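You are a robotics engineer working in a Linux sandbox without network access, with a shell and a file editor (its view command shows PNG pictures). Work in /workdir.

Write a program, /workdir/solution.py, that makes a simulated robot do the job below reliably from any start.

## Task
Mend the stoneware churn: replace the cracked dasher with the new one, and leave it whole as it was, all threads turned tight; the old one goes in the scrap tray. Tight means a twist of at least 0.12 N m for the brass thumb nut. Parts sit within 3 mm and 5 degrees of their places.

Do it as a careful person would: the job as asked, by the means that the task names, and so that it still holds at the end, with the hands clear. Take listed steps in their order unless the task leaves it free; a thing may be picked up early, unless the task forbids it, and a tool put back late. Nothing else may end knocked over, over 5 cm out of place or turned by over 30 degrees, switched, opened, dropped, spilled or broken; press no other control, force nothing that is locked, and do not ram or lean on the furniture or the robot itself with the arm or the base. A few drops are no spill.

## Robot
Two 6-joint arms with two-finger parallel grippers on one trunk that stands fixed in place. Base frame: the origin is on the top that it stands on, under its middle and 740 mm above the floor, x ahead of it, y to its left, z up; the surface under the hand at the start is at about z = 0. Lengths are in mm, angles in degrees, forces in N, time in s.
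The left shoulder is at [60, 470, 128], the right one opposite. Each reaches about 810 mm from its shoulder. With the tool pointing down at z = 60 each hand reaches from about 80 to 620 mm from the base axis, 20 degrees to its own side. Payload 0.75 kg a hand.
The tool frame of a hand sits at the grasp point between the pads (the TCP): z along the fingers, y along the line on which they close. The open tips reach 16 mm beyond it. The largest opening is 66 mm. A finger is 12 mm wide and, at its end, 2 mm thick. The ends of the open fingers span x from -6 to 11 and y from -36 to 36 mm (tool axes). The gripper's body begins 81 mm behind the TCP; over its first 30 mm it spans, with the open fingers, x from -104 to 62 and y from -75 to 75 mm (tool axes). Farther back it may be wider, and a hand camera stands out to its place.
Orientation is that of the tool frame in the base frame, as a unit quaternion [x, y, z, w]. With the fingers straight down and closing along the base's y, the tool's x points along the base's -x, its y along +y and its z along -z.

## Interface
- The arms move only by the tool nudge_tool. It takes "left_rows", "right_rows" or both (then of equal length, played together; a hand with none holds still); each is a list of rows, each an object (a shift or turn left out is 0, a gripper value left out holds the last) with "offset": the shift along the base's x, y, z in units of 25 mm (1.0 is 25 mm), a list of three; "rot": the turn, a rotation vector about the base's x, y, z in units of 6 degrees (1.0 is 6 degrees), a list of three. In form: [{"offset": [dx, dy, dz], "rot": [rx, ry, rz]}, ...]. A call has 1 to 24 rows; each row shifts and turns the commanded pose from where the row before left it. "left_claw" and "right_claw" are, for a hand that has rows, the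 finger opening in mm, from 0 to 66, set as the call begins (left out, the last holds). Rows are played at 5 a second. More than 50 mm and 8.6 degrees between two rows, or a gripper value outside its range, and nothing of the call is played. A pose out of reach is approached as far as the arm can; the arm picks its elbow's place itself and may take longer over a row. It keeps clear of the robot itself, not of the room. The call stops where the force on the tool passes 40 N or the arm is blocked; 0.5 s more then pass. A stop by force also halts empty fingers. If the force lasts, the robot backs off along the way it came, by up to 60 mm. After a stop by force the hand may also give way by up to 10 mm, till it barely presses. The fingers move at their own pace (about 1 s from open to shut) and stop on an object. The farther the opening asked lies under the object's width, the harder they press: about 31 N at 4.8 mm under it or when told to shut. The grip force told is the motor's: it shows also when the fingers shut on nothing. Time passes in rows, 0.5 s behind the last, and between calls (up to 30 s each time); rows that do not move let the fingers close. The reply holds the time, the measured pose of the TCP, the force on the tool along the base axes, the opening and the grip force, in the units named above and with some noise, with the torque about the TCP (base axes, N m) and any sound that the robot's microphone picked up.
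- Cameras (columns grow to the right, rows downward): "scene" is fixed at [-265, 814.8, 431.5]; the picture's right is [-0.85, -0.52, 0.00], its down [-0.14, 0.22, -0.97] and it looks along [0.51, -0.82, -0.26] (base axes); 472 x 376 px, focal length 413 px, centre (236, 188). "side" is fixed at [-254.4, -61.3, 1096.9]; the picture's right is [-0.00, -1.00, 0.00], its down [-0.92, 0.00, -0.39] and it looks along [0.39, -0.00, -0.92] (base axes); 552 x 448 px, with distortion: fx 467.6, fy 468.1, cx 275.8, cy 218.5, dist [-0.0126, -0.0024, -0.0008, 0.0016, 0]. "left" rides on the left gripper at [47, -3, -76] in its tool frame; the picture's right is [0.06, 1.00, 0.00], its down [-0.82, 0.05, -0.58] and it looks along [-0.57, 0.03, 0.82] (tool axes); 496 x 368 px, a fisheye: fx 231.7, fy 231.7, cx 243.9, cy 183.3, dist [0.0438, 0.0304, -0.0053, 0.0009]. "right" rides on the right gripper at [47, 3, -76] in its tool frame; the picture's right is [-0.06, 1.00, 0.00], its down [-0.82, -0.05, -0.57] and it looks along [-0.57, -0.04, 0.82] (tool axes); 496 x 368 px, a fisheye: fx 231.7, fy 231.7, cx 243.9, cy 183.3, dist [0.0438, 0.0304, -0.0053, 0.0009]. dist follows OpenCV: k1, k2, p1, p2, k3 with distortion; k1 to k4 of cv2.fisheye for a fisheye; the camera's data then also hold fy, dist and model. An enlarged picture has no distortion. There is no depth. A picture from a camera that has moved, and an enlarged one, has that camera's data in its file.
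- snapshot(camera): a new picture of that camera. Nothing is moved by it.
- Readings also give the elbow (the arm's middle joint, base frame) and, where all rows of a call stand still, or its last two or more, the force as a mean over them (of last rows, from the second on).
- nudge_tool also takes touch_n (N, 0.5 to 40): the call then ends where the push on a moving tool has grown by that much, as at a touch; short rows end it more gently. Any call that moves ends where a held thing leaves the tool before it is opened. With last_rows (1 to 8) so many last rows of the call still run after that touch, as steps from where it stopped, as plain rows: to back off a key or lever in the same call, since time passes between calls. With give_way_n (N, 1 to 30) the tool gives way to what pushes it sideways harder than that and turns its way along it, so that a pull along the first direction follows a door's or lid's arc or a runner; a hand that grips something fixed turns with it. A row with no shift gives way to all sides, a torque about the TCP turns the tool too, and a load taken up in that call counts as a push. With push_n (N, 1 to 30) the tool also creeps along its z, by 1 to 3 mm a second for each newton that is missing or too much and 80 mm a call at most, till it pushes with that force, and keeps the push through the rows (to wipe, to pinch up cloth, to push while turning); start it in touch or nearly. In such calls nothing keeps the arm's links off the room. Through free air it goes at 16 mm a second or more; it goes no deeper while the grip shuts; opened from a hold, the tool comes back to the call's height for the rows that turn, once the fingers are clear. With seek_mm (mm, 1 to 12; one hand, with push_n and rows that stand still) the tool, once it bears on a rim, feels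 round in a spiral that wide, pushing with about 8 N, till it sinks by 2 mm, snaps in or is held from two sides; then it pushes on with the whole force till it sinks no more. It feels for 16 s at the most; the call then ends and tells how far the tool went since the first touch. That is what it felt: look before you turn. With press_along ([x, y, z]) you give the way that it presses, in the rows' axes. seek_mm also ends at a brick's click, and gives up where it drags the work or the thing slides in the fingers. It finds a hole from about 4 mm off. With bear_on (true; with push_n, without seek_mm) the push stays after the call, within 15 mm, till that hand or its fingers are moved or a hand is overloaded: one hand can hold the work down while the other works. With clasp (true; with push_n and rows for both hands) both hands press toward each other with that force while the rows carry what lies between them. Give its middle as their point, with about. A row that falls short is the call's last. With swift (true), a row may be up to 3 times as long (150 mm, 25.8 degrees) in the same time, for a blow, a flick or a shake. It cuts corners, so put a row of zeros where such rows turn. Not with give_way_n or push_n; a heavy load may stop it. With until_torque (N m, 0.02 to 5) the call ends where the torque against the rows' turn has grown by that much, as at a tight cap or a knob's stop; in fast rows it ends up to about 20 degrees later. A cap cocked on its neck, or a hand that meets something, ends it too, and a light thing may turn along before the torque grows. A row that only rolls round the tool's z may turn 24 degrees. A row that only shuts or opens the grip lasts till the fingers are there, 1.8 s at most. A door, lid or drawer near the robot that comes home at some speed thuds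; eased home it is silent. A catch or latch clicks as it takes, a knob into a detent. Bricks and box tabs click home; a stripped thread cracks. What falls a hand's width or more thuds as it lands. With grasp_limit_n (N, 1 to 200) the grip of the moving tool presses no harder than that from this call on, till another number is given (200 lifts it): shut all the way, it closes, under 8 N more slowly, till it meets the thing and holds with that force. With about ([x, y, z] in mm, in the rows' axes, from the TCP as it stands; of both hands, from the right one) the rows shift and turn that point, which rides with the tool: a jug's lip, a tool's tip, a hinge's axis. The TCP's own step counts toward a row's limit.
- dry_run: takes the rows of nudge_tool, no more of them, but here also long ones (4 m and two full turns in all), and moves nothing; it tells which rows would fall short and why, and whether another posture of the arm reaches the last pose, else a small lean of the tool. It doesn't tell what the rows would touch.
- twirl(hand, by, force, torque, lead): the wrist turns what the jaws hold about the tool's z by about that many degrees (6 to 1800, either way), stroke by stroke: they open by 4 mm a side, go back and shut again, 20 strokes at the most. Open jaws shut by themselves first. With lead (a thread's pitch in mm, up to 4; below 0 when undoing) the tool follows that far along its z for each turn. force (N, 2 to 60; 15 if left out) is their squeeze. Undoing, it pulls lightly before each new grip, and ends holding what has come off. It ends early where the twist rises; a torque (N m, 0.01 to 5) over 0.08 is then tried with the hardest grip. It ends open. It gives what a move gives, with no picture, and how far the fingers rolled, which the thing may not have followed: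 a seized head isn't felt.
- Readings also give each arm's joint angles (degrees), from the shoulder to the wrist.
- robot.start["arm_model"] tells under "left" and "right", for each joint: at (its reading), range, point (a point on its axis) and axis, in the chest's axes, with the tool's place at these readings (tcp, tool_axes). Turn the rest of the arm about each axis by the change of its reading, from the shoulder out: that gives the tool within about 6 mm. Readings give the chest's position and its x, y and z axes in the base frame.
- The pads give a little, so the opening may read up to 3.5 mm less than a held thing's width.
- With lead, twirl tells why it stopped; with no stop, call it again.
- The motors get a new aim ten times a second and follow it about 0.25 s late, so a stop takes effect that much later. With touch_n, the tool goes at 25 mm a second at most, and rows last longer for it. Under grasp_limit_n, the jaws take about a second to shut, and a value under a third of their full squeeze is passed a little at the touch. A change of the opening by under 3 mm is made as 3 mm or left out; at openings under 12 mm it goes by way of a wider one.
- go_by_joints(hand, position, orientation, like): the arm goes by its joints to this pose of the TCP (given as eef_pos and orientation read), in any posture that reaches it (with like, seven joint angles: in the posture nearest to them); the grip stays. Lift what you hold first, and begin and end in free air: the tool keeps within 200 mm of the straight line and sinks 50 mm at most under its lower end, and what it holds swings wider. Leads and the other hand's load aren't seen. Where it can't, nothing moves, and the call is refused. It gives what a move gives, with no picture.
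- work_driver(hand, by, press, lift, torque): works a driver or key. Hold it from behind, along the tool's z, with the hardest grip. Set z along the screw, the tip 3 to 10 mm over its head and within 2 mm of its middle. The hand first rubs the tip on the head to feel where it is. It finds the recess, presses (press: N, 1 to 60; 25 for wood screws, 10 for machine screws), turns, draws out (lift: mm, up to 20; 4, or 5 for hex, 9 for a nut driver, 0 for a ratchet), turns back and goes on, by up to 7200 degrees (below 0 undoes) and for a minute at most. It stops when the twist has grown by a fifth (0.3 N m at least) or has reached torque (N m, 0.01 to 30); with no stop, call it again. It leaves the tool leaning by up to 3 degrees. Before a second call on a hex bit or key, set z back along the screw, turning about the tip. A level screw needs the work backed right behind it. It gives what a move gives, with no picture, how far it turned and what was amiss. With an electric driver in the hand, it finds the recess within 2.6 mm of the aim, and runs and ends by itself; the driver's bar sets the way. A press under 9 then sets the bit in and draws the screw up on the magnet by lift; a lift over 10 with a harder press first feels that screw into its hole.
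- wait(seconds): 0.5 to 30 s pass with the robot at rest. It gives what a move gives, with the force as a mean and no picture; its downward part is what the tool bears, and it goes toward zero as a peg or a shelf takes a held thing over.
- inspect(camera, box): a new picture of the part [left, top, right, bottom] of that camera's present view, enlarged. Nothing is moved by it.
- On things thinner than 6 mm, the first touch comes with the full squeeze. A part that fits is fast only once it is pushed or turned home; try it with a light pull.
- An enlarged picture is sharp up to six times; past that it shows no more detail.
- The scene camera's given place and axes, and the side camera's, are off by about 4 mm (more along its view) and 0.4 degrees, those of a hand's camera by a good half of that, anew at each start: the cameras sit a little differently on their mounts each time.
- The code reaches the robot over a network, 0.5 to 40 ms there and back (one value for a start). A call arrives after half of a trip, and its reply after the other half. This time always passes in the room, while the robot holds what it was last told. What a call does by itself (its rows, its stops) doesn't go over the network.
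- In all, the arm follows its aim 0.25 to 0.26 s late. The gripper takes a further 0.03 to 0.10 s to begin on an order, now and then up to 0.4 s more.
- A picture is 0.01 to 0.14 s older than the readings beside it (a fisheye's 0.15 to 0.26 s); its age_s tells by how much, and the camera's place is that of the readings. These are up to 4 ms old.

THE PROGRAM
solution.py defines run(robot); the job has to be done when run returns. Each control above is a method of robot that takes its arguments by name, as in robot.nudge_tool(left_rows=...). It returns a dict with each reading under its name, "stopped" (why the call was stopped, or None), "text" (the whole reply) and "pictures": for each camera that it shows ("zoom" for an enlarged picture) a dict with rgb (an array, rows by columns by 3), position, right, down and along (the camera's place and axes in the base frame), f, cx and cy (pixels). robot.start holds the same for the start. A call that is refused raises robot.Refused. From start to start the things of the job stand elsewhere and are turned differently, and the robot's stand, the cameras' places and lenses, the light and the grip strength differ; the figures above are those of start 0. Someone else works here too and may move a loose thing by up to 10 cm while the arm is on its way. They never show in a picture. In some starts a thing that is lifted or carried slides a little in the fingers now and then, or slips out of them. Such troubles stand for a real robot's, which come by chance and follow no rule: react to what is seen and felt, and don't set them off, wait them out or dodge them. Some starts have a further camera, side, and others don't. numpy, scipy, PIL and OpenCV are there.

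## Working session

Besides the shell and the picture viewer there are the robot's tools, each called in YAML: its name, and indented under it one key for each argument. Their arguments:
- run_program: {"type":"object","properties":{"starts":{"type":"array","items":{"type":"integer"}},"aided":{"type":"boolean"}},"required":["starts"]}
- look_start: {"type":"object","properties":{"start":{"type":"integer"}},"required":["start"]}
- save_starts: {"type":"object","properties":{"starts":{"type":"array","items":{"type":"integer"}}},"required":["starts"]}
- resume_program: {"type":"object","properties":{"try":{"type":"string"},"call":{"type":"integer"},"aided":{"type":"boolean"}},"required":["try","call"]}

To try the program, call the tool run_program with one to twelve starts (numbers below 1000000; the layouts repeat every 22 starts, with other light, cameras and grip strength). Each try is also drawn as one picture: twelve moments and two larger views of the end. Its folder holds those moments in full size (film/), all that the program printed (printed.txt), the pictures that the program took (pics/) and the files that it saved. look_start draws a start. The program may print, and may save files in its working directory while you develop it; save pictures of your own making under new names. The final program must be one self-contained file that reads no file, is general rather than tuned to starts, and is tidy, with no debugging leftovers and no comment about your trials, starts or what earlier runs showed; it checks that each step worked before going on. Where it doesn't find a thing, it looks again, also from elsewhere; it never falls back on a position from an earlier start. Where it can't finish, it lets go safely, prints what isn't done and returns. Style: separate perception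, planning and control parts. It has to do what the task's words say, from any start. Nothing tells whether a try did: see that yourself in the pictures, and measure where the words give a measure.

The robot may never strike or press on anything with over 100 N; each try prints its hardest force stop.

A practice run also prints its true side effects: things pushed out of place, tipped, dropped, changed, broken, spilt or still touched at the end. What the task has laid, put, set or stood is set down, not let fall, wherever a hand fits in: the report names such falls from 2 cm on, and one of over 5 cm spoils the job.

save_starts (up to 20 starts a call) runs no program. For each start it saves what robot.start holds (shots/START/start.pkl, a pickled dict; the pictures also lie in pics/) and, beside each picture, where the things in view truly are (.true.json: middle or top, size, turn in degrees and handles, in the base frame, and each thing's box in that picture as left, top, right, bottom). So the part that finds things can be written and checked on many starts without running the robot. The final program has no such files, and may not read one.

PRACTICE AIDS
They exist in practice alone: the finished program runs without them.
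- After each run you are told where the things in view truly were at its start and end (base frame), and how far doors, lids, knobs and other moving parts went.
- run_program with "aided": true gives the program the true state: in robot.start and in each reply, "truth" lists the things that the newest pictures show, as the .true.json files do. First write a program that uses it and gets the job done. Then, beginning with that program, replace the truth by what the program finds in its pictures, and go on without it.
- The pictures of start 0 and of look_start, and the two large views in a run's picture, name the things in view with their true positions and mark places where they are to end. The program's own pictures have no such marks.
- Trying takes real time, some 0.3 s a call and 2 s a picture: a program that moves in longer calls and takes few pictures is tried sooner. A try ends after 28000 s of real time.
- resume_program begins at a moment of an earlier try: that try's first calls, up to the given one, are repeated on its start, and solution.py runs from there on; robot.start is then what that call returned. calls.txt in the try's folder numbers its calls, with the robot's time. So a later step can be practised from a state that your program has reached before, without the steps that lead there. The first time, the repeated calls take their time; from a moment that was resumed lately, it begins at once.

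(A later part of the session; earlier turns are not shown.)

```bash
cd /workdir/dev; ls; wc -l src/*.py; cat resume.txt; cat src/50_plan.py
```

```text
__pycache__
ba.py
ba2.py
build.py
core.py
data.py
dbg.py
drop_queue.txt
e1.py
e2.py
e3.py
e4.py
e5.py
ed.py
err1.py
geo1.py
geo2.pkl
geo2.py
geo3.py
geo4.py
geo5.py
geo6.py
kin.pkl
kin.py
lay.py
lib0.py
mc1.py
mc2.py
mc3.py
mc4.py
mc_gen.py
meas
mock.py
mv.py
ov.py
plain_v10.py
plain_v8.py
plain_v9.py
rec_meas.py
rec_states.py
replay.py
resume.txt
rp.py
scenes
src
src_v1
src_v10
src_v2
src_v3
src_v4
src_v5
src_v6
src_v7
src_v8
src_v9
st.py
states
t1.py
t_aim.py
t_band.py
t_bias.py
t_churn.py
t_col.py
t_cr.py
t_crank.py
t_det.py
t_det2.py
t_edge.py
t_ekf.py
t_ekf0.py
t_eq.py
t_f2.py
t_fall.py
t_fall2.py
t_find.py
t_flex.py
t_flex2.py
t_flip.py
t_flip2.py
t_fric.py
t_held.py
t_hex0.py
t_hex1.py
t_hex2.py
t_hex3.py
t_inn.py
t_j.py
t_joint.py
t_kp.py
t_lead.py
t_lead2.py
t_m.py
t_map.py
t_meas.py
t_n2.py
t_nut.py
t_obs1.py
t_obs2.py
t_off.py
t_ov.py
t_plan.py
t_rel.py
t_replay.py
t_stiff.py
t_stiff2.py
t_sum.py
t_sw.py
t_tr.py
t_tray.py
t_tray2.py
t_tray3.py
t_vis.py
t_vis2.py
t_vis3.py
t_vis4.py
t_w1.py
t_w2.py
t_wb.py
t_x5.py
tape.py
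tape_lib.py
vis.py
x1.py
x2.py
x3.py
x4.py
x5.py
x_drop.py
x_old.py
x_trials.py
xlib.py
   133 src/10_geometry.py
   297 src/20_shapes.py
   187 src/25_parts.py
   164 src/30_estimate.py
   395 src/40_scene.py
   339 src/50_plan.py
   216 src/60_control.py
   537 src/70_job.py
  2268 total
080_start102 212 9999
# ============================================================================
# Planning
# ============================================================================

FLIP = np.diag([1.0, -1.0, -1.0])
ANYTHING = "anything"   # the support of a fallen part


def hand_axes(heading, lean=0.0):
    """The axes of a tool with its camera towards the heading, leaning its back that way by the given angle."""
    return turn((0, 0, heading)) @ turn((0, lean, 0)) @ FLIP


def polar(link, T):
    """A tool pose as seen from the shoulder: bearing, radius, height, the roll and two leans."""
    span = T[:3, 3] - link.shoulder
    swing = bearing(span)
    angles = Rotation.from_matrix(turn((0, 0, -swing - 180)) @ T[:3, :3] @ FLIP).as_euler("ZYX", degrees=True)
    return np.r_[swing, norm(span[:2]), T[2, 3], angles]


def from_polar(link, p):
    axes = turn((0, 0, p[0] + 180)) @ Rotation.from_euler("ZYX", p[3:], degrees=True).as_matrix() @ FLIP
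    return frame(np.r_[link.shoulder[:2] + ring(p[1], 1, p[0])[0], p[2]], axes)


def between(A, B, share):
    return frame(A[:3, 3] + share * (B[:3, 3] - A[:3, 3]), turn(share * turn_of(B[:3, :3] @ A[:3, :3].T)) @ A[:3, :3])


def line(A, B, step=25.0, swing=6.0):
    count = int(max(norm(B[:3, 3] - A[:3, 3]) / step, norm(turn_of(B[:3, :3] @ A[:3, :3].T)) / swing)) + 1
    return [between(A, B, (k + 1) / count) for k in range(count)]


def arc(link, A, B, step=30.0, swing=7.0):
    """Poses from A to B that swing round the shoulder and keep the wrist within its range."""
    a, b = polar(link, A), polar(link, B)
    d = b - a
    length = norm([np.radians(d[0]) * max(a[1], b[1]), d[1], d[2]])
    count = int(max(length / step, (abs(d[0] + d[3]) + norm(d[4:])) / swing)) + 1
    return [from_polar(link, a + d * (k + 1) / count) for k in range(count)]


def backed(T, distance):
    """A tool pose drawn back along the fingers."""
    return T @ frame((0, 0, -distance))


def resting(name, axes):
    """The pose of a part with these axes, with its lowest point on the table."""
    return frame(max(0, -(KINDS[name].shape.edges[:, :3] @ axes[2]).min()) * UP, axes)


def hand_points(opening):
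    """Points on the body of the hand, and on its fingers."""
    palm = [(x, y, z) for x in np.linspace(-104, 66, 8) for y in np.linspace(-75, 75, 7) for z in (-78, -160)
            if abs(y) < 60 or -60 < x < 45]
    wrist = np.vstack([at_height(ring(45, 8), z) for z in (-200, -245)])
    depths = np.arange(-44, 17, 5)
    blades = [(x * np.interp(z, (-45, 16), (24, 6)), side * (opening / 2 + np.interp(z, (-45, -20, 16), (45, 18, 3))), z)
              for x, side, z in product((-1, 1), (-1, 1), depths)]
    return np.vstack([palm, wrist, [(70, -20, -66), (70, 20, -66)]]), np.array(blades)


class Planner:
    """Chooses hands, grasps, places, viewpoints and routes."""
    LEANS = (0, 10, 20, 30)
    CLEAR = 20.0   # of everything, on the way across

    def __init__(self, scene):
        self.scene, self.links = scene, scene.world.links

    def inward(self, hand, T):
        """The heading from a place to the shoulder."""
        return bearing(self.links[hand].shoulder - T[:3, 3])

    def nearest_hand(self, T):
        return min(HANDS, key=lambda hand: norm((self.links[hand].shoulder - T[:3, 3])[:2]))

    def station(self, hand, swing=5.0, radius=270.0, lean=0.0, height=330.0):
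        """A pose above all things, swung towards the middle by an angle."""
        link = self.links[hand]
        return from_polar(link, [-swing * np.sign(link.shoulder[1]), radius, height, 0, lean, 0])

    def overlook(self, hand, T, shift=0.0):
        """A pose above all things, from which the surroundings of a place show clear of the fingers."""
        link = self.links[hand]
        swing, distance = polar(link, T)[:2]
        radius = np.clip(distance - 30, 220, 430)
        lean = np.clip((distance - radius - 30) / 8, -10, 25)
        return from_polar(link, [swing + np.degrees(shift / radius), radius, 310, 0, lean, 0])

    def obstacles(self, without=()):
        scene = self.scene
        return sum((KINDS[name].shape.placed(scene.pose(name)) for name in scene.names()
                    if scene.carrier(name) not in HANDS and not {name, scene.carrier(name)} & set(without)), ROBOT.solids)

    def clearance(self, hand, poses, opening):
        """How near the hand, with what it holds, comes to anything at these poses."""
        points, held = np.vstack(hand_points(opening)), self.scene.held(hand)
        if held:
            points = np.vstack([points, apply(self.scene.riding[held][1], KINDS[held].shape.edges[::3, :3])])
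        solids = self.obstacles()
        return min(depth_outside(apply(T, points), solids).min() for T in poses)

    def judge(self, hand, name, place, support):
        """A function that tells how awkward a tool pose is for taking or leaving a part at a place."""
        kind, link = KINDS[name], self.links[hand]
        body, blades = hand_points(kind.opening)
        things, others = self.obstacles([name]), self.obstacles([name, support])
        if support == ANYTHING:
            things, others = self.obstacles(), ROBOT.solids
        lift = max(ROD_TOP + 14 - place[2, 3], 0) if support == "churn" else 50

        def room(points, solids):
            return depth_outside(points, solids).min()

        def cost(T):
            steep = max(180 - tilt_of(T) - 45, 0)
            strain = max(link.strain(T), link.strain(raised(T, lift))) + steep / 12
            if strain == np.inf or steep > 35:
                return np.inf
            back, tips = apply(T, body), apply(T, blades)
            free = min(room(back, things), room(tips, others), back[:, 2].min())
            close = min(room(tips, things), tips[:, 2].min())
            return strain + 10 / free + (close < 0.5) if free > 6 and close > -2.5 else np.inf
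        return cost

    def grasps(self, hand, name, place, support, lean):
        """The workable grasps of a part at a place, with some lean, each with its cost, the best first."""
        tilt, towards, inward = tilt_of(place), bearing(place[:3, 2]), self.inward(hand, place)
        if tilt > 10:
            leans = {(2 * lean, 0), (-lean, 0), *product((0, lean), (-lean, lean))} if support == ANYTHING else [(tilt - lean, 0)]
            options = [(extra + abs(side) / 30, turn(side * place[:3, 2]) @ hand_axes(towards + turned, way * pitch))
                       for pitch, side in leans for extra, turned, way in ((0.3, 0, 1), (0, 180, -1))]
        elif name == "crank":
            options = [(extra, hand_axes(yaw_of(place) + turned, lean)) for extra, turned in ((0, 180), (0.6, 160), (0.6, 200), (1.2, 0))]
        elif support == ANYTHING:
            options = [(0.3 * (pitch > 0), hand_axes(inward + turned, pitch))
                       for turned in range(-150, 151, 30) for pitch in {2 * lean, -2 * lean}]
        else:
            options = [(0, hand_axes(inward + turned, lean)) for turned in range(-120, 121, 20)]
        cost = self.judge(hand, name, place, support)
        hold = self.scene.hold(name) if support == ANYTHING else KINDS[name].hold
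        poses = [(extra, hold.grasp(place, axes)) for extra, axes in options]
        return ranked((cost(T) + extra + lean / 15, T) for extra, T in poses)

    def placings(self, hand, name, offset, place, support):
        """The workable tool poses that bring a held part to a place, each with its cost, the best first.

        In the tray, a dasher has most room with its blades towards the corners.
        On the churn, a part that is put on as it was saves turning the crank afterwards.
        A part that is laid down lying is best picked up again if its axis is across the arm.
        """
        extras = {yaw: abs(wrap(yaw - 45, 90)) / 90 * (support == "tray") for yaw in range(0, 360, 15)}
        if support == "churn":
            extras = {"lid": {0: 0}, "crank": {0: 0, 180: 0.8},
                      "new dasher": {yaw: 0.7 * bool(yaw % 180) for yaw in extras}}.get(name, extras)
        cost = self.judge(hand, name, place, support)
        along = ring(1.5 * (name in self.scene.inverted or support == ANYTHING), 1, self.inward(hand, place))[0]
        poses = [(extra + more, place @ upright(yaw=yaw) @ resting(name, axes))
                 for yaw, extra in extras.items() for more, axes in self.slants(name, offset, support)]
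        return ranked((cost(T @ inv(offset)) + extra + abs(along @ T[:2, 2]), T @ inv(offset)) for extra, T in poses)

    def slants(self, name, offset, support):
        """The attitudes in which a held part may be let go, each with its cost.

        A fallen part may be tipped on the edge of its foot, so that the hand leans less; one that is upside down goes on its side.
        """
        if support == ANYTHING:
            return [(0, self.scene.pose(name)[:3, :3])]
        angles = range(0, KINDS[name].steady + 1, 15) if name in self.scene.fallen else [0]
        angles = (90, 75) if name in self.scene.inverted else angles
        return [(abs(angle - angles[0]) / 20, turn(angle * unit(np.cross(UP, offset[2, :3])))) for angle in angles]

    def transfer(self, name, source, target, hands=HANDS):
        """The best way to carry a part between two places, each a pose and a support: cost, hand and grasp."""
        options = []
        for hand in hands:
            for lean in self.LEANS:
                if min(options, default=[np.inf], key=first)[0] < lean / 15:
                    break
                for cost, T in self.grasps(hand, name, *source, lean)[:None if name in ("lid", "crank") or source[1] == ANYTHING else 1]:
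                    options += [(cost + more, hand, T) for more, _ in
                                self.placings(hand, name, inv(T) @ source[0], *target)[:1]]
        return min(options, default=None, key=first)

    def free_spots(self, name, margin):
        """Places on the bare table with room for a part, and that room."""
        room = np.minimum(self.scene.room, self.scene.free_room([name]))[::4, ::4] - KINDS[name].radius
        return GRID[::4, ::4][room > margin], room[room > margin]

    def parking(self, name, hand):
        """Where to keep a part for a while: handy, but out of the way. Room is left for larger parts to come."""
        taken = []
        larger = [other for other in ("lid", "crank") if name in ("nut", "crank") and self.scene.carrier(other) == "churn"]
        for part in [other for other in larger if other != name] + [name]:
            spots, room = self.free_spots(part, 10)
            for spot, radius in taken:
                room = np.minimum(room, norm(spots - spot) - radius - KINDS[part].radius)
            own, other = (norm(spots - self.links[h].shoulder[:2]) for h in sorted(HANDS, key=lambda h: h != hand))
            costs = (np.abs(own - 300) + np.maximum(680 - other, 0) + 0.5 * np.maximum(150 - spots[:, 0], 0)
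                     + 4 * np.maximum(65 - room, 0) + 0.4 * norm(spots - self.scene.pose("churn")[:2, 3]))
            for k in costs.argsort()[:60]:
                place = upright(*spots[k], 0, self.inward(hand, upright(*spots[k])) + 180)
                if room[k] > 10 and any(cost < 1.2 for cost, _ in self.grasps(hand, part, place, None, 0)):
                    taken.append((spots[k], KINDS[part].radius))
                    break
            else:
                raise Trouble(f"there is no room on the table for the {part}")
        return place

    def delivery(self, name, target):
        """The best way to bring a part, wherever it is, to a place: cost, hand and grasp; or None."""
        hand = self.scene.carrier(name)
        if hand not in HANDS:
            return self.transfer(name, (self.scene.pose(name), ANYTHING if name in self.scene.fallen else hand), target)
        return next(((cost, hand, None) for cost, _ in self.placings(hand, name, self.scene.riding[name][1], *target)), None)

    def relay(self, name, target):
        """A place on the table from which a part can go on to its target: cost, hand, grasp and that place; or None."""
        spots, room = self.free_spots(name, 12)
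        farther = np.max([norm(spots - link.shoulder[:2]) for link in self.links.values()], 0)
        options = []
        for k in (farther + 3 * np.maximum(35 - room, 0) + np.maximum(160 - norm(spots), 0)).argsort()[:12]:
            stop = (upright(*spots[k]), None)
            there, on = self.delivery(name, stop), self.transfer(name, stop, target, [self.nearest_hand(target[0])])
            if there and on:
                options.append((there[0] + on[0] + 15 / room[k], *there[1:], stop))
        return min(options, default=None, key=first)

    def righting(self, name):
        """The hand, the grasp and the place with which a fallen part is best stood on the table.

        If it lies too awkwardly for that, it is first laid down elsewhere just as it is.
        """
        spots, room = self.free_spots(name, 15)
        for support in (None, ANYTHING):
            costs, options = norm(spots - self.scene.pose(name)[:2, 3]) / 400 + np.maximum(70 - room, 0) / 20, []
            for _ in range(12):
                k = costs.argmin()
                if costs[k] >= min(options, default=[np.inf], key=first)[0] or len(options) > 5:
                    break
                stop = (upright(*spots[k]), support)
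                way = self.delivery(name, stop)
                options += [(way[0] + costs[k], *way[1:], stop)] if way else []
                costs[norm(spots - spots[k]) < 90] = np.inf
            if options:
                return min(options, key=first)[1:]
        raise Trouble(f"no hand can stand the {name} up")

    def next_leg(self, name, target):
        """The hand, the grasp and the place for the next leg of a part's way."""
        if name in self.scene.fallen:
            return self.righting(name)
        way = self.delivery(name, target)
        if way is None or way[0] > 2.5:
            relay = self.relay(name, target)
            if relay and (way is None or relay[0] + 0.5 < way[0]):
                return relay[1:]
        if way is None and name in self.scene.standing:   # it may be wedged in among other things
            self.scene.fallen.add(name)
            return self.righting(name)
        if way is None:
            raise Trouble(f"no hand can bring the {name} to its place")
        return way[1], way[2], target

    def swing(self, hand, wanted, overshoot):
        """The grasp and the turn of the wrist that take the crank round by an angle, or as far as the wrist goes."""
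        options = []
        for cost, T in self.grasps(hand, "crank", self.scene.pose("crank"), "churn", 0):
            roll = polar(self.links[hand], T)[3]
            for whole in (wanted, wanted - 360 * np.sign(wanted)):
                aim = roll + whole + np.sign(whole) * overshoot
                end = np.clip(aim, -160, 160)
                options.append((cost + end ** 2 / 9000 + abs(whole) / 200 + abs(aim - end) / 3, T, end - roll))
        if not options:
            raise Trouble("the hand can't turn the crank")
        return min(options, key=first)[1:]

    def viewpoint(self, sight, name, base):
        """Near a pose of the hand, the one from which a thing shows best."""
        hand, options = sight.hand, []
        for roll, back, side, up in product((0, -45, 45, -90, 90), (0, 50, 110), (0, -170, 170), (0, 40, 110)):
            T = base @ upright(yaw=roll)
            ahead = unit(T[:3, 0] * (1, 1, 0))
            shift = back * ahead + side * np.cross(UP, ahead) + up * UP
            options.append((norm(shift) / 700 + abs(roll) / 600, frame(shift) @ T))
        best = (np.inf, None)
        for cost, T in ranked(options):
            if cost - 0.75 >= best[0]:
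                break
            if self.links[hand].strain(T) < np.inf and self.clearance(hand, [T], sight.opening) > self.CLEAR / 2:
                seen = self.scene.showing(sight._replace(reading=self.scene.world.reading_at(hand, T)), name)[1]
                best = min(best, (cost - min(seen, 0.75) + 0.3 * (seen < 0.45), T), key=first)
        if best[1] is None:
            raise Trouble(f"the hand can't get a view of the {name}")
        return best[1]

    def route(self, hand, start, goal, opening):
        """Poses from start to goal that keep clear of everything, as low and short as can be."""
        link = self.links[hand]

        def lifted(T, height, radius):
            p = polar(link, T)
            p[1:3] = min(p[1], radius), max(p[2], height)
            while p[1] > 250 and link.stretch(from_polar(link, p)) > 0.97:
                p[1] -= 10
            return from_polar(link, p)

        if self.clearance(hand, [goal], opening) < 0:
            raise Trouble("there is no room for the hand where it should go")
        ends = min(self.CLEAR, self.clearance(hand, [start, goal], opening) - 3)
        reach = max(0.98, link.stretch(start), link.stretch(goal)) + 0.003
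        top, best = max(start[2, 3], goal[2, 3]), (-np.inf, None)
        for rise, radius in product((None, 0, 20, 45, 80, 130, 200, 280), (999, 330, 250)):
            stops = [start, goal] if rise is None else [start, lifted(start, top + rise, radius), lifted(goal, top + rise, radius), goal]
            legs = [arc(link, A, B) for A, B in pairs(stops)]
            poses = [T for leg, (A, B) in zip(legs, pairs(stops)) if norm(log6(inv(A) @ B)) > 1 for T in leg] or [goal]
            if max(map(link.stretch, poses)) > reach:
                continue
            middle = len(legs) // 2
            across = self.clearance(hand, [stops[middle]] + legs[middle], opening)
            room = self.clearance(hand, poses, opening)
            if room >= ends and across >= self.CLEAR:
                return poses
            best = max(best, (min(room, ends) + 0.01 * across, poses), key=first)
        if best[0] < min(3, ends - 3):
            raise Trouble("there is no clear way for the hand")
        return best[1]


def first(option):
    return option[0]


def ranked(options):
    return sorted((option for option in options if option[0] < np.inf), key=first)
```

```bash
cd /workdir/dev; cat src/70_job.py
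```

```text
# ============================================================================
# Control: the job
# ============================================================================

class Job:
    STROKE = 300.0   # of the wrist on the nut
    PITCH = 1.0      # of its thread
    THREAD = 6.0     # the height by which the nut rises till it is free
    TIGHT = 0.25     # N m; well over what is asked, since friction blurs the reading
    ASIDE = 0.3      # of the wrist's axis from what it turns
    PLAY = 6.0       # of the crank on the hexagon
    BELOW = {"lid": "new dasher", "crank": "new dasher", "nut": "crank"}   # the part that each is lined up with
    LAST_LEDGE = 123.0   # below this height of its foot, nothing is left for a part to catch on
    TRIES = 8        # of each step

    def __init__(self, robot):
        self.scene = Scene(World(robot.start))
        self.planner = Planner(self.scene)
        self.arms = {hand: Arm(robot, self.scene, self.planner, hand) for hand in HANDS}
        self.troubles = (Trouble, robot.Refused)
        self.active = None
        self.missing = {}    # things that have to be found again, and where they were
        self.missed_at = {}  # the same for all that went missing in the present step
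        self.home_yaw = {}   # of the parts on the churn, as they were
        self.undone = 0.0    # the height by which the strokes have raised the nut

    def use(self, hand):
        """Give one arm the table: the other goes aside."""
        if self.active not in (None, hand):
            self.arms[self.active].travel(self.planner.station(self.active), claw=66)
        self.active = hand
        return self.arms.get(hand)

    def churn_arm(self):
        return self.use(self.planner.nearest_hand(self.scene.pose("churn")))

    # ---- looking ----

    def look_round(self):
        """Pictures of the whole table, from both hands."""
        sights = []
        for hand in sorted(HANDS, key=lambda hand: hand != self.active):
            for station in ((65, 400), (105, 220, -10), (55, 220, -10), ()):
                self.use(hand).travel(self.planner.station(hand, *station), claw=66)
                sights.append(self.arms[hand].sight())
        return sights

    def look_at(self, place):
        """Pictures of the table round a place."""
        arm, sights = self.use(self.planner.nearest_hand(place)), []
        for shift in (-90, 90):
            arm.travel(self.planner.overlook(arm.hand, place, shift), claw=66)
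            sights.append(arm.sight())
        return sights

    def survey(self):
        """Find all things, and learn the errors of both arms on the churn."""
        scene = self.scene
        for hand, arm in self.arms.items():
            arm.travel(self.planner.station(hand), claw=66)
        sights = self.look_round()
        scene.map_table(sights)
        for name in ("old dasher", "lid", "crank", "nut"):
            scene.ride(name, "churn", upright(z=KINDS[name].seat), loose=False)
        sights += self.search("churn", scene.propose(sights, "churn", 4))
        sights += self.search("churn", [scene.pose("churn")], next(hand for hand in HANDS if hand != self.active))
        scene.map_table(sights)
        for place in scene.propose(sights, "leaflet", 1):
            scene.stand("leaflet", place, 5)
        self.search("tray", scene.propose(sights, "tray", 3))
        self.search("new dasher", scene.propose(sights, "new dasher", 4))

    def search(self, name, places, hand=None):
        """Look for a thing from above at some likely places, and from beside them; the likeliest come first."""
        sights = []
        for k, side in sorted(product(range(len(places)), (0, 1, -1)), key=lambda view: view[0] + 0.9 * abs(view[1])):
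            arm = self.use(hand or self.planner.nearest_hand(places[k]))
            shift = side * (190 if self.scene.held(arm.hand) else 90)
            arm.travel(self.planner.overlook(arm.hand, places[k], shift), claw=66)
            sights.append(arm.sight())
            if (self.scene.find if hand else self.scene.spot)(sights[-1], name):
                self.missing.pop(name, None)
                return sights
        raise Trouble(f"the {name} isn't to be seen")

    def check(self, arm, name):
        """Look at a standing thing from where the hand is. If it was moved, the plan is void.

        A thing that was missed before and then found in the same place merely shows badly from here.
        """
        before, sight = self.scene.pose(name), arm.sight()
        if not self.scene.spot(sight, name) and not (name in self.missed_at and apart(self.scene.pose(name), self.missed_at[name]) < 8):
            self.missing[name] = self.missed_at[name] = before
            raise Trouble(f"the {name} doesn't show where it was")
        if apart(self.scene.pose(name), before) > 25:
            raise Trouble(f"the {name} has moved")
        return sight

    def face(self, arm, name, near, claw=None):
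        """Go to a good view of a standing thing, near a pose."""
        arm.travel(self.planner.viewpoint(Sight(arm.hand, arm.reading, claw or arm.opening, arm.lens), name, near), claw)

    def regard(self, arm, name, near, claw=None):
        self.face(arm, name, near, claw)
        return self.check(arm, name)

    def gauge(self, arm, name, sight=None):
        """Measure how a part sits on the churn or in the hand."""
        if self.scene.carrier(name) == arm.hand:
            self.feel(arm, name)
        if not self.scene.measure(sight or arm.sight(name), name):
            raise Trouble(f"the {name} doesn't show where it should")
        return self.scene.riding[name][1]

    @staticmethod
    def feel(arm, name):
        if not arm.holds:
            raise Trouble(f"the fingers don't hold the {name}")

    def over(self, arm, point, roll):
        return frame(point, hand_axes(self.planner.inward(arm.hand, frame(point)) + roll))

    def over_churn(self, arm, roll=0, height=215):
        return self.over(arm, apply(self.scene.pose("churn"), height * UP), roll)

    def find_crank(self):
        """The nut may take the crank along as it turns."""
        arm = self.churn_arm()
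        self.gauge(arm, "crank", self.regard(arm, "churn", self.over_churn(arm), 50))

    def get_to_know_churn(self):
        """Close looks with the hand turned three ways tell the churn, its parts and the wrist apart."""
        arm = self.churn_arm()
        for roll, height in ((70, 215), (0, 205), (-70, 205)):
            arm.travel(self.over_churn(arm, roll, height), claw=50)
            sight = self.check(arm, "churn")
            for name in ("crank", "lid", "nut"):
                self.home_yaw[name] = yaw_of(self.gauge(arm, name, sight))
        self.home_yaw["new dasher"] = self.home_yaw["crank"]
        self.scene.ride("old dasher", "churn", upright(z=KINDS["old dasher"].seat, yaw=self.home_yaw["crank"]), loose=False)

    # ---- taking and leaving ----

    def take_hold(self, arm, name, grasp):
        """Close the fingers on a part, with the hand turned as in a planned grasp."""
        scene, kind, hold = self.scene, KINDS[name], self.scene.hold(name)
        seated, planned = scene.carrier(name) == "churn", scene.pose(name)

        def goal():
            T = scene.pose(name)
            turned = upright(yaw=yaw_of(T @ inv(planned)) if name in ("crank", *scene.fallen) else 0)
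            return frame(apply(T, hold.point)) @ turned @ frame(-apply(planned, hold.point)) @ grasp

        stroke = Stroke(arm, grasp[:3, 2])
        if seated:
            self.regard(arm, "churn", backed(grasp, 55), kind.opening)
            if norm(log6(inv(arm.pose) @ backed(goal(), 55))) > 20:
                arm.travel(backed(goal(), 55))
                scene.observe(arm.sight(), "churn")
            if not kind.top:
                self.gauge(arm, name)
        else:
            arm.travel(backed(goal(), 70), kind.opening)
            self.check(arm, name)
            stroke.run(goal(), 25, tolerance=32)
            arm.pause()
            self.check(arm, name)
        if not stroke.run(goal(), 25) and stroke.gap(goal()) > 3:
            raise Trouble(f"the fingers didn't get down round the {name}")
        stroke.line_up(goal(), 1.0 if name == "nut" else 1.6, 2.5 if name == "nut" else 3.5)
        arm.grip(hold)
        self.feel(arm, name)

    def lift(self, arm, name):
        """Raise the part that the fingers have closed on, until it is free."""
        scene, start = self.scene, arm.pose
        height = ROD_TOP + 14 - scene.riding[name][1][2, 3] if name in scene.riding else 45
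        stroke = Stroke(arm, UP)
        if not stroke.run(raised(start, height), 4, 7, height - 5):
            raise Trouble(f"the {name} doesn't come off")
        scene.ride(name, arm.hand, inv(start) @ scene.pose(name))
        if not stroke.run(raised(start, height + 20), 22, 10, 20):
            raise Trouble(f"the {name} catches on its way up")
        arm.pause()
        self.gauge(arm, name)

    def let_go(self, arm, name):
        arm.relax()
        arm.move(backed(arm.pose, 60), before=3, after=2, claw=KINDS[name].opening)

    def placing(self, arm, name, place, support):
        options = self.planner.placings(arm.hand, name, self.scene.riding[name][1], place, support)
        if not options:
            raise Trouble(f"the hand can't bring the {name} to its place")
        return options[0][1]

    def set_down(self, arm, name, place, support):
        """Stand the held part on the table or in the tray."""
        scene = self.scene
        if support == "tray":
            self.regard(arm, "tray", raised(self.placing(arm, name, place, support), 130))
            place = raised(scene.pose("tray"), TRAY_FLOOR)
        goal = self.placing(arm, name, place, support)
        arm.travel(raised(goal, 50))
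        landing = goal @ scene.riding[name][1]
        self.feel(arm, name)
        scene.measure(arm.sight(name), name)
        goal = landing @ inv(scene.riding[name][1])
        stroke = Stroke(arm, -UP)
        if not stroke.run(goal, 25, tolerance=9):
            raise Trouble(f"something is under the {name}")
        stroke.touch_down(goal)
        self.feel(arm, name)
        left_at = scene.pose(name)
        if support == ANYTHING:
            scene.lie(name, left_at, 4)
        elif name in scene.inverted:
            kind = KINDS[name]
            on_side = upright(*apply(left_at, kind.middle)[:2], kind.hold.width / 2, bearing(left_at[:3, 2]))
            scene.lie(name, on_side @ frame(axes=turn((0, -90, 0))) @ frame(-kind.middle), 4)
        else:
            scene.stand(name, upright(*left_at[:2, 3], place[2, 3], yaw_of(left_at)), 2 + tilt_of(landing) / 5)
        self.let_go(arm, name)
        self.check(arm, name)

    def seat_pose(self, name):
        """Where a part belongs, lined up with what it goes over."""
        scene, kind = self.scene, KINDS[name]
        churn = scene.pose("churn")
        place = churn @ upright(z=kind.seat, yaw=self.home_yaw.get(name, 0))
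        if name in self.BELOW:
            below = nearest_turn(scene.pose(self.BELOW[name]), place, 180)
            middle = apply(below, (KINDS["crank"].seat - KINDS[self.BELOW[name]].seat) * UP)
            place = upright(*middle[:2], place[2, 3], yaw_of(below if name == "crank" else place))
        return upright(*place[:3, 3], yaw_of(place))

    def rest(self, name):
        """How far above its seat a part is left."""
        return self.THREAD if name == "nut" else 0.0

    def fit_on(self, arm, name):
        """Lower the held part over the rod until it is on its seat; the nut only until it sits on the thread."""
        scene, kind = self.scene, KINDS[name]
        entry, hover = kind.entry - kind.seat, ROD_TOP + 14 - kind.seat
        rest = self.rest(name)
        goal = self.placing(arm, name, self.seat_pose(name), "churn")
        turned = upright(yaw=yaw_of(inv(self.seat_pose(name)) @ goal @ scene.riding[name][1]))

        def aim():
            offset = scene.riding[name][1]
            return nearest_turn(self.seat_pose(name) @ turned, goal @ offset, kind.period) @ inv(offset)

        self.regard(arm, "churn", raised(goal, hover + 10))
        if name in self.BELOW:
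            scene.measure(arm.sight(self.BELOW[name]), self.BELOW[name])
        arm.travel(raised(aim(), hover))
        self.gauge(arm, name)
        scene.observe(arm.sight(), "churn")
        goal = aim()
        stroke = Stroke(arm, -UP, scene.riding[name][1][:3, 3])
        stroke.run(raised(goal, entry + 4), 8)
        stroke.line_up(goal, 0.4 if name in ("crank", "nut") else 0.7)
        twist = 4 if name == "crank" else 0
        if (stroke.work_in(raised(goal, max(self.LAST_LEDGE - kind.seat, rest + 2)), 2, twist)
                and stroke.work_in(raised(goal, max(rest + 2, 6)), 16, twist)):
            stroke.settle(raised(goal, rest), twist)
        self.feel(arm, name)
        if stroke.gap(goal) > rest + 3:
            raise Trouble(f"the {name} didn't go down to its seat")
        left_at = inv(scene.pose("churn")) @ scene.pose(name)
        scene.ride(name, "churn", upright(*apply(inv(scene.pose("churn")), self.seat_pose(name)[:3, 3] + rest * UP), yaw_of(left_at)))
        scene.world.loosen("churn", [1.5, 1.5, 0, 0, 0, 1])
        self.let_go(arm, name)
        self.check(arm, "churn")
        self.gauge(arm, name)
        if name == "lid":   # it may have turned the dasher, whose hexagon shows best while the hand is empty
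            scene.measure(arm.sight("new dasher"), "new dasher")
        if scene.height(name) < rest - 3.5:
            print(f"The {name} slides down past its thread: it is upside down.")
            scene.fallen.add(name)
            scene.inverted.add(name)

    def target(self, name, where):
        if where == "churn":
            return self.seat_pose(name), where
        if where == "tray":
            return raised(self.scene.pose("tray"), TRAY_FLOOR), where
        return self.planner.parking(name, self.planner.nearest_hand(self.scene.pose("churn"))), None

    def arrived(self, name, where):
        scene = self.scene
        if name in scene.fallen:
            return False
        if where == "churn":
            return scene.seated(name, self.rest(name))
        return name in scene.standing and (where == "table" or scene.in_tray(scene.pose(name)))

    def bring(self, name, where):
        """Bring a part to the churn, the tray or the table, if need be by way of a place between the hands."""
        for _ in range(8):
            if self.arrived(name, where):
                return
            hand, grasp, (place, support) = self.planner.next_leg(name, self.target(name, where))
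            arm = self.use(hand)
            if grasp is not None:
                self.take_hold(arm, name, grasp)
                self.lift(arm, name)
            if support == "churn":
                self.fit_on(arm, name)
            else:
                self.set_down(arm, name, place, support)
        raise Trouble(f"the {name} didn't get to the {where}")

    # ---- turning ----

    def over_nut(self, arm, roll):
        nut = self.scene.pose("nut")
        return KINDS["nut"].hold.grasp(nut, hand_axes(self.planner.inward(arm.hand, nut) + roll), self.ASIDE)

    def turn_nut(self, arm, angle, **options):
        """Turn the held nut, following its thread. Tells whether the wrist went all the way."""
        start = polar(arm.link, arm.reading)[3]
        ran = arm.roll(angle, rise=self.PITCH * angle / 360, **options)
        height = self.scene.height("nut") + self.PITCH * (polar(arm.link, arm.reading)[3] - start) / 360
        middle = self.scene.riding["nut"][1][:2, 3]
        self.scene.ride("nut", "churn", upright(*middle, KINDS["nut"].seat + np.clip(height, 0, self.THREAD)))
        if height < 1.5:
            self.scene.loose.add("crank")
        self.feel(arm, "nut")
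        return ran

    def regrip_nut(self, arm, roll):
        """Let go of the nut, turn the wrist back, look, and take it again: lightly while it runs free."""
        arm.roll(roll - polar(arm.link, arm.reading)[3], before=2, after=1, claw=KINDS["nut"].opening)
        self.scene.world.loosen("churn", [0.7, 0.7, 0, 0, 0, 1])
        self.gauge(arm, "nut", self.check(arm, "churn"))
        Stroke(arm, -UP).line_up(self.over_nut(arm, roll), 1.0, 2.5, lean=1.2)
        arm.grip(KINDS["nut"].hold, light=self.scene.height("nut") > 1.2)
        self.feel(arm, "nut")

    def undo_nut(self):
        """Turn the nut till it has been seen near the end of its thread, and one stroke more; then lift it."""
        if not self.scene.seated("nut", self.THREAD):
            return
        arm = self.churn_arm()
        self.take_hold(arm, "nut", self.over_nut(arm, -self.STROKE / 2))
        for _ in range(14):
            last = self.scene.height("nut") > self.THREAD - 1.2
            self.turn_nut(arm, self.STROKE)
            self.undone += self.PITCH * self.STROKE / 360
            if last and self.undone > self.THREAD + 0.5:
                arm.grip(KINDS["nut"].hold)
                self.lift(arm, "nut")
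                return
            self.regrip_nut(arm, -self.STROKE / 2)
        raise Trouble("the nut doesn't come up its thread")

    def wind_up(self, arm):
        """Turn the nut on by degrees. Tells whether it then bears the full twist."""
        for _ in range(12):
            arm.pause()
            if arm.torque[2] > self.TIGHT:
                return True
            if polar(arm.link, arm.reading)[3] < -162:
                break
            arm.roll(-2.5)
        return False

    def tighten_nut(self):
        self.bring("nut", "churn")
        arm = self.churn_arm()
        self.take_hold(arm, "nut", self.over_nut(arm, self.STROKE / 2))
        for _ in range(16):
            ran = self.turn_nut(arm, -self.STROKE, step=22 if self.scene.height("nut") > 2.2 else 8, until_torque=0.12)
            if not ran and self.wind_up(arm):
                break
            self.regrip_nut(arm, self.STROKE / 2)
        else:
            raise Trouble("the nut doesn't get tight")
        arm.play([arm.order] * 3, KINDS["nut"].opening)   # under the twist, so that nothing turns it back
        self.let_go(arm, "nut")
        self.check(arm, "churn")
        self.gauge(arm, "nut")
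        if not self.scene.seated("nut"):
            raise Trouble("the nut is stuck above its seat")

    def turn_crank_home(self):
        """Turn the crank to where it pointed; going a little past leaves the dasher in line with it."""
        scene = self.scene
        if scene.carrier("nut") != "churn":
            self.bring("crank", "churn")
        for _ in range(5):
            yaw = yaw_of(scene.riding["crank"][1])
            off = wrap(self.home_yaw["crank"] - yaw)
            if abs(off) < 2.5:
                return
            arm = self.churn_arm()
            grasp, angle = self.planner.swing(arm.hand, off, self.PLAY)
            self.take_hold(arm, "crank", KINDS["crank"].hold.grasp(scene.pose("crank"), grasp[:3, :3], self.ASIDE))
            arm.roll(angle, step=8)
            arm.roll(-np.sign(angle) * self.PLAY)
            for name in ("crank", "new dasher"):
                offset = scene.riding[name][1]
                scene.ride(name, "churn", upright(yaw=yaw + angle - np.sign(angle) * self.PLAY - yaw_of(offset)) @ offset)
            self.let_go(arm, "crank")
            self.check(arm, "churn")
            self.gauge(arm, "crank")
        raise Trouble("the crank doesn't point where it did")

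    def look_over(self):
        """See that the crank still points the right way and that all parts are on their seats."""
        self.find_crank()
        self.turn_crank_home()
        for name in ("lid", "crank", "nut"):
            self.gauge(self.churn_arm(), name)
            if not self.scene.seated(name):
                raise Trouble(f"the {name} isn't on its seat")

    # ---- after trouble ----

    def attempt(self, step, part=None):
        """Do a step; after trouble draw back, find what is amiss, and take it up again. Tells whether it was done."""
        self.missed_at.clear()
        for count in range(self.TRIES):
            try:
                if count:
                    self.recover(part)
                step()
                return True
            except self.troubles as trouble:
                print(f"Setback: {trouble}.")
        return False

    def recover(self, part):
        if self.active:
            self.withdraw(self.arms[self.active])
        for name in sorted({*self.missing, *filter(None, [part])}, key=list(KINDS).index):
            self.locate(name)

    def withdraw(self, arm):
        """Draw the hand back from its work. A part that it still holds is kept."""
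        scene, name = self.scene, self.scene.held(arm.hand)
        arm.reset_order()
        if name and arm.holds:
            T = scene.pose(name)
            rise = (ROD_TOP + 20 if scene.over_churn(T) else 50) - T[2, 3]
            arm.relax()
            if not Stroke(arm, UP).work_in(raised(arm.pose, rise), 12):
                raise Trouble(f"the {name} is stuck")
            return
        if name:
            self.missing[name] = scene.pose(name)
            scene.forget(name)
        arm.relax(claw=min(arm.opening + 16, 66) if arm.shut else None)
        if arm.pose[2, 3] < 240:
            Stroke(arm, -arm.pose[:3, 2]).run(backed(arm.pose, 70), 25, 12, 10)

    def locate(self, name):
        """Find a thing afresh: in the hand, near where it was, or anywhere on the table."""
        scene = self.scene
        if scene.carrier(name) in HANDS:
            if not scene.measure(self.arms[scene.carrier(name)].sight(name), name):
                self.bring(name, "table")
            return
        last = self.missing[name] if name in self.missing else self.missing.setdefault(name, scene.pose(name))
        if KINDS[name].seat:
            self.hunt(name, last)
            del self.missing[name]
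            if not KINDS[name].period:   # a round part keeps its turn, though that doesn't show
                self.home_yaw[name] += yaw_of(scene.pose(name)) - yaw_of(last)
            return
        try:
            self.search(name, [last])
        except Trouble:
            self.search(name, scene.propose(self.look_round(), name, 3))

    def hunt(self, name, last):
        """Find a part that may have fallen: back on the rod, or lying in any way."""
        scene, sights = self.scene, []
        if scene.over_churn(last):
            arm = self.churn_arm()
            for roll in (0, 70, -70):
                scene.ride(name, "churn", upright(z=KINDS[name].seat))
                self.face(arm, "churn", self.over_churn(arm, roll, 215 if name in ("nut", "crank") else 260), 66)
                sights.append(arm.sight())
                scene.spot(sights[-1], "churn")
                if scene.find_on_churn(sights[-1], name) and scene.measure(arm.sight(name), name):
                    return
        scene.forget(name)
        for look in (lambda: sights + self.look_at(last), self.look_round):
            if any(self.make_out(name, place) for place in scene.traces(look(), name, 3)):
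                return
        raise Trouble(f"the {name} isn't to be seen")

    def make_out(self, name, place):
        """Look closely, from three sides, for a part that may lie at a place. Tells whether it is there."""
        scene, kind, arm = self.scene, KINDS[name], self.use(self.planner.nearest_hand(place))
        scene.lie(name, place, 30)
        sights = []
        for roll in (80, -80, 0):
            self.face(arm, name, self.over(arm, apply(place, kind.middle) + (30 + 2 * kind.size) * UP, roll), 66)
            sights.append(arm.sight())
            scene.observe(sights[-1], "churn")
        return scene.find_fallen(sights, name)

    def finish(self):
        """Set down whatever is still held, and take the hands clear."""
        for hand, arm in self.arms.items():
            name = self.scene.held(hand)
            if hand == self.active and (name or arm.pose[2, 3] < 200):
                self.withdraw(arm)
            if name and arm.holds:
                self.bring(name, "table")
        self.use(None)


def run(robot):
    job = Job(robot)

    def moving(name, where):
        return f"bring the {name} to the {where}", partial(job.bring, name, where), name

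    steps = [
        ("find the things", job.survey, None),
        ("measure the churn", job.get_to_know_churn, None),
        ("undo the nut", job.undo_nut, "nut"),
        moving("nut", "table"),
        ("see where the crank points", job.find_crank, "crank"),
        moving("crank", "table"), moving("lid", "table"), moving("old dasher", "tray"),
        moving("new dasher", "churn"), moving("lid", "churn"),
        ("put the crank back as it was", job.turn_crank_home, "crank"),
        ("put the nut on and tighten it", job.tighten_nut, "nut"),
        ("look the churn over", job.look_over, None)]
    while steps and job.attempt(*steps[0][1:]):
        del steps[0]
    left = [text for text, _, _ in steps] + ["take the hands clear"] * (not job.attempt(job.finish))
    print(f"Not done: {'; '.join(left)}." if left else "The churn is mended.")
```

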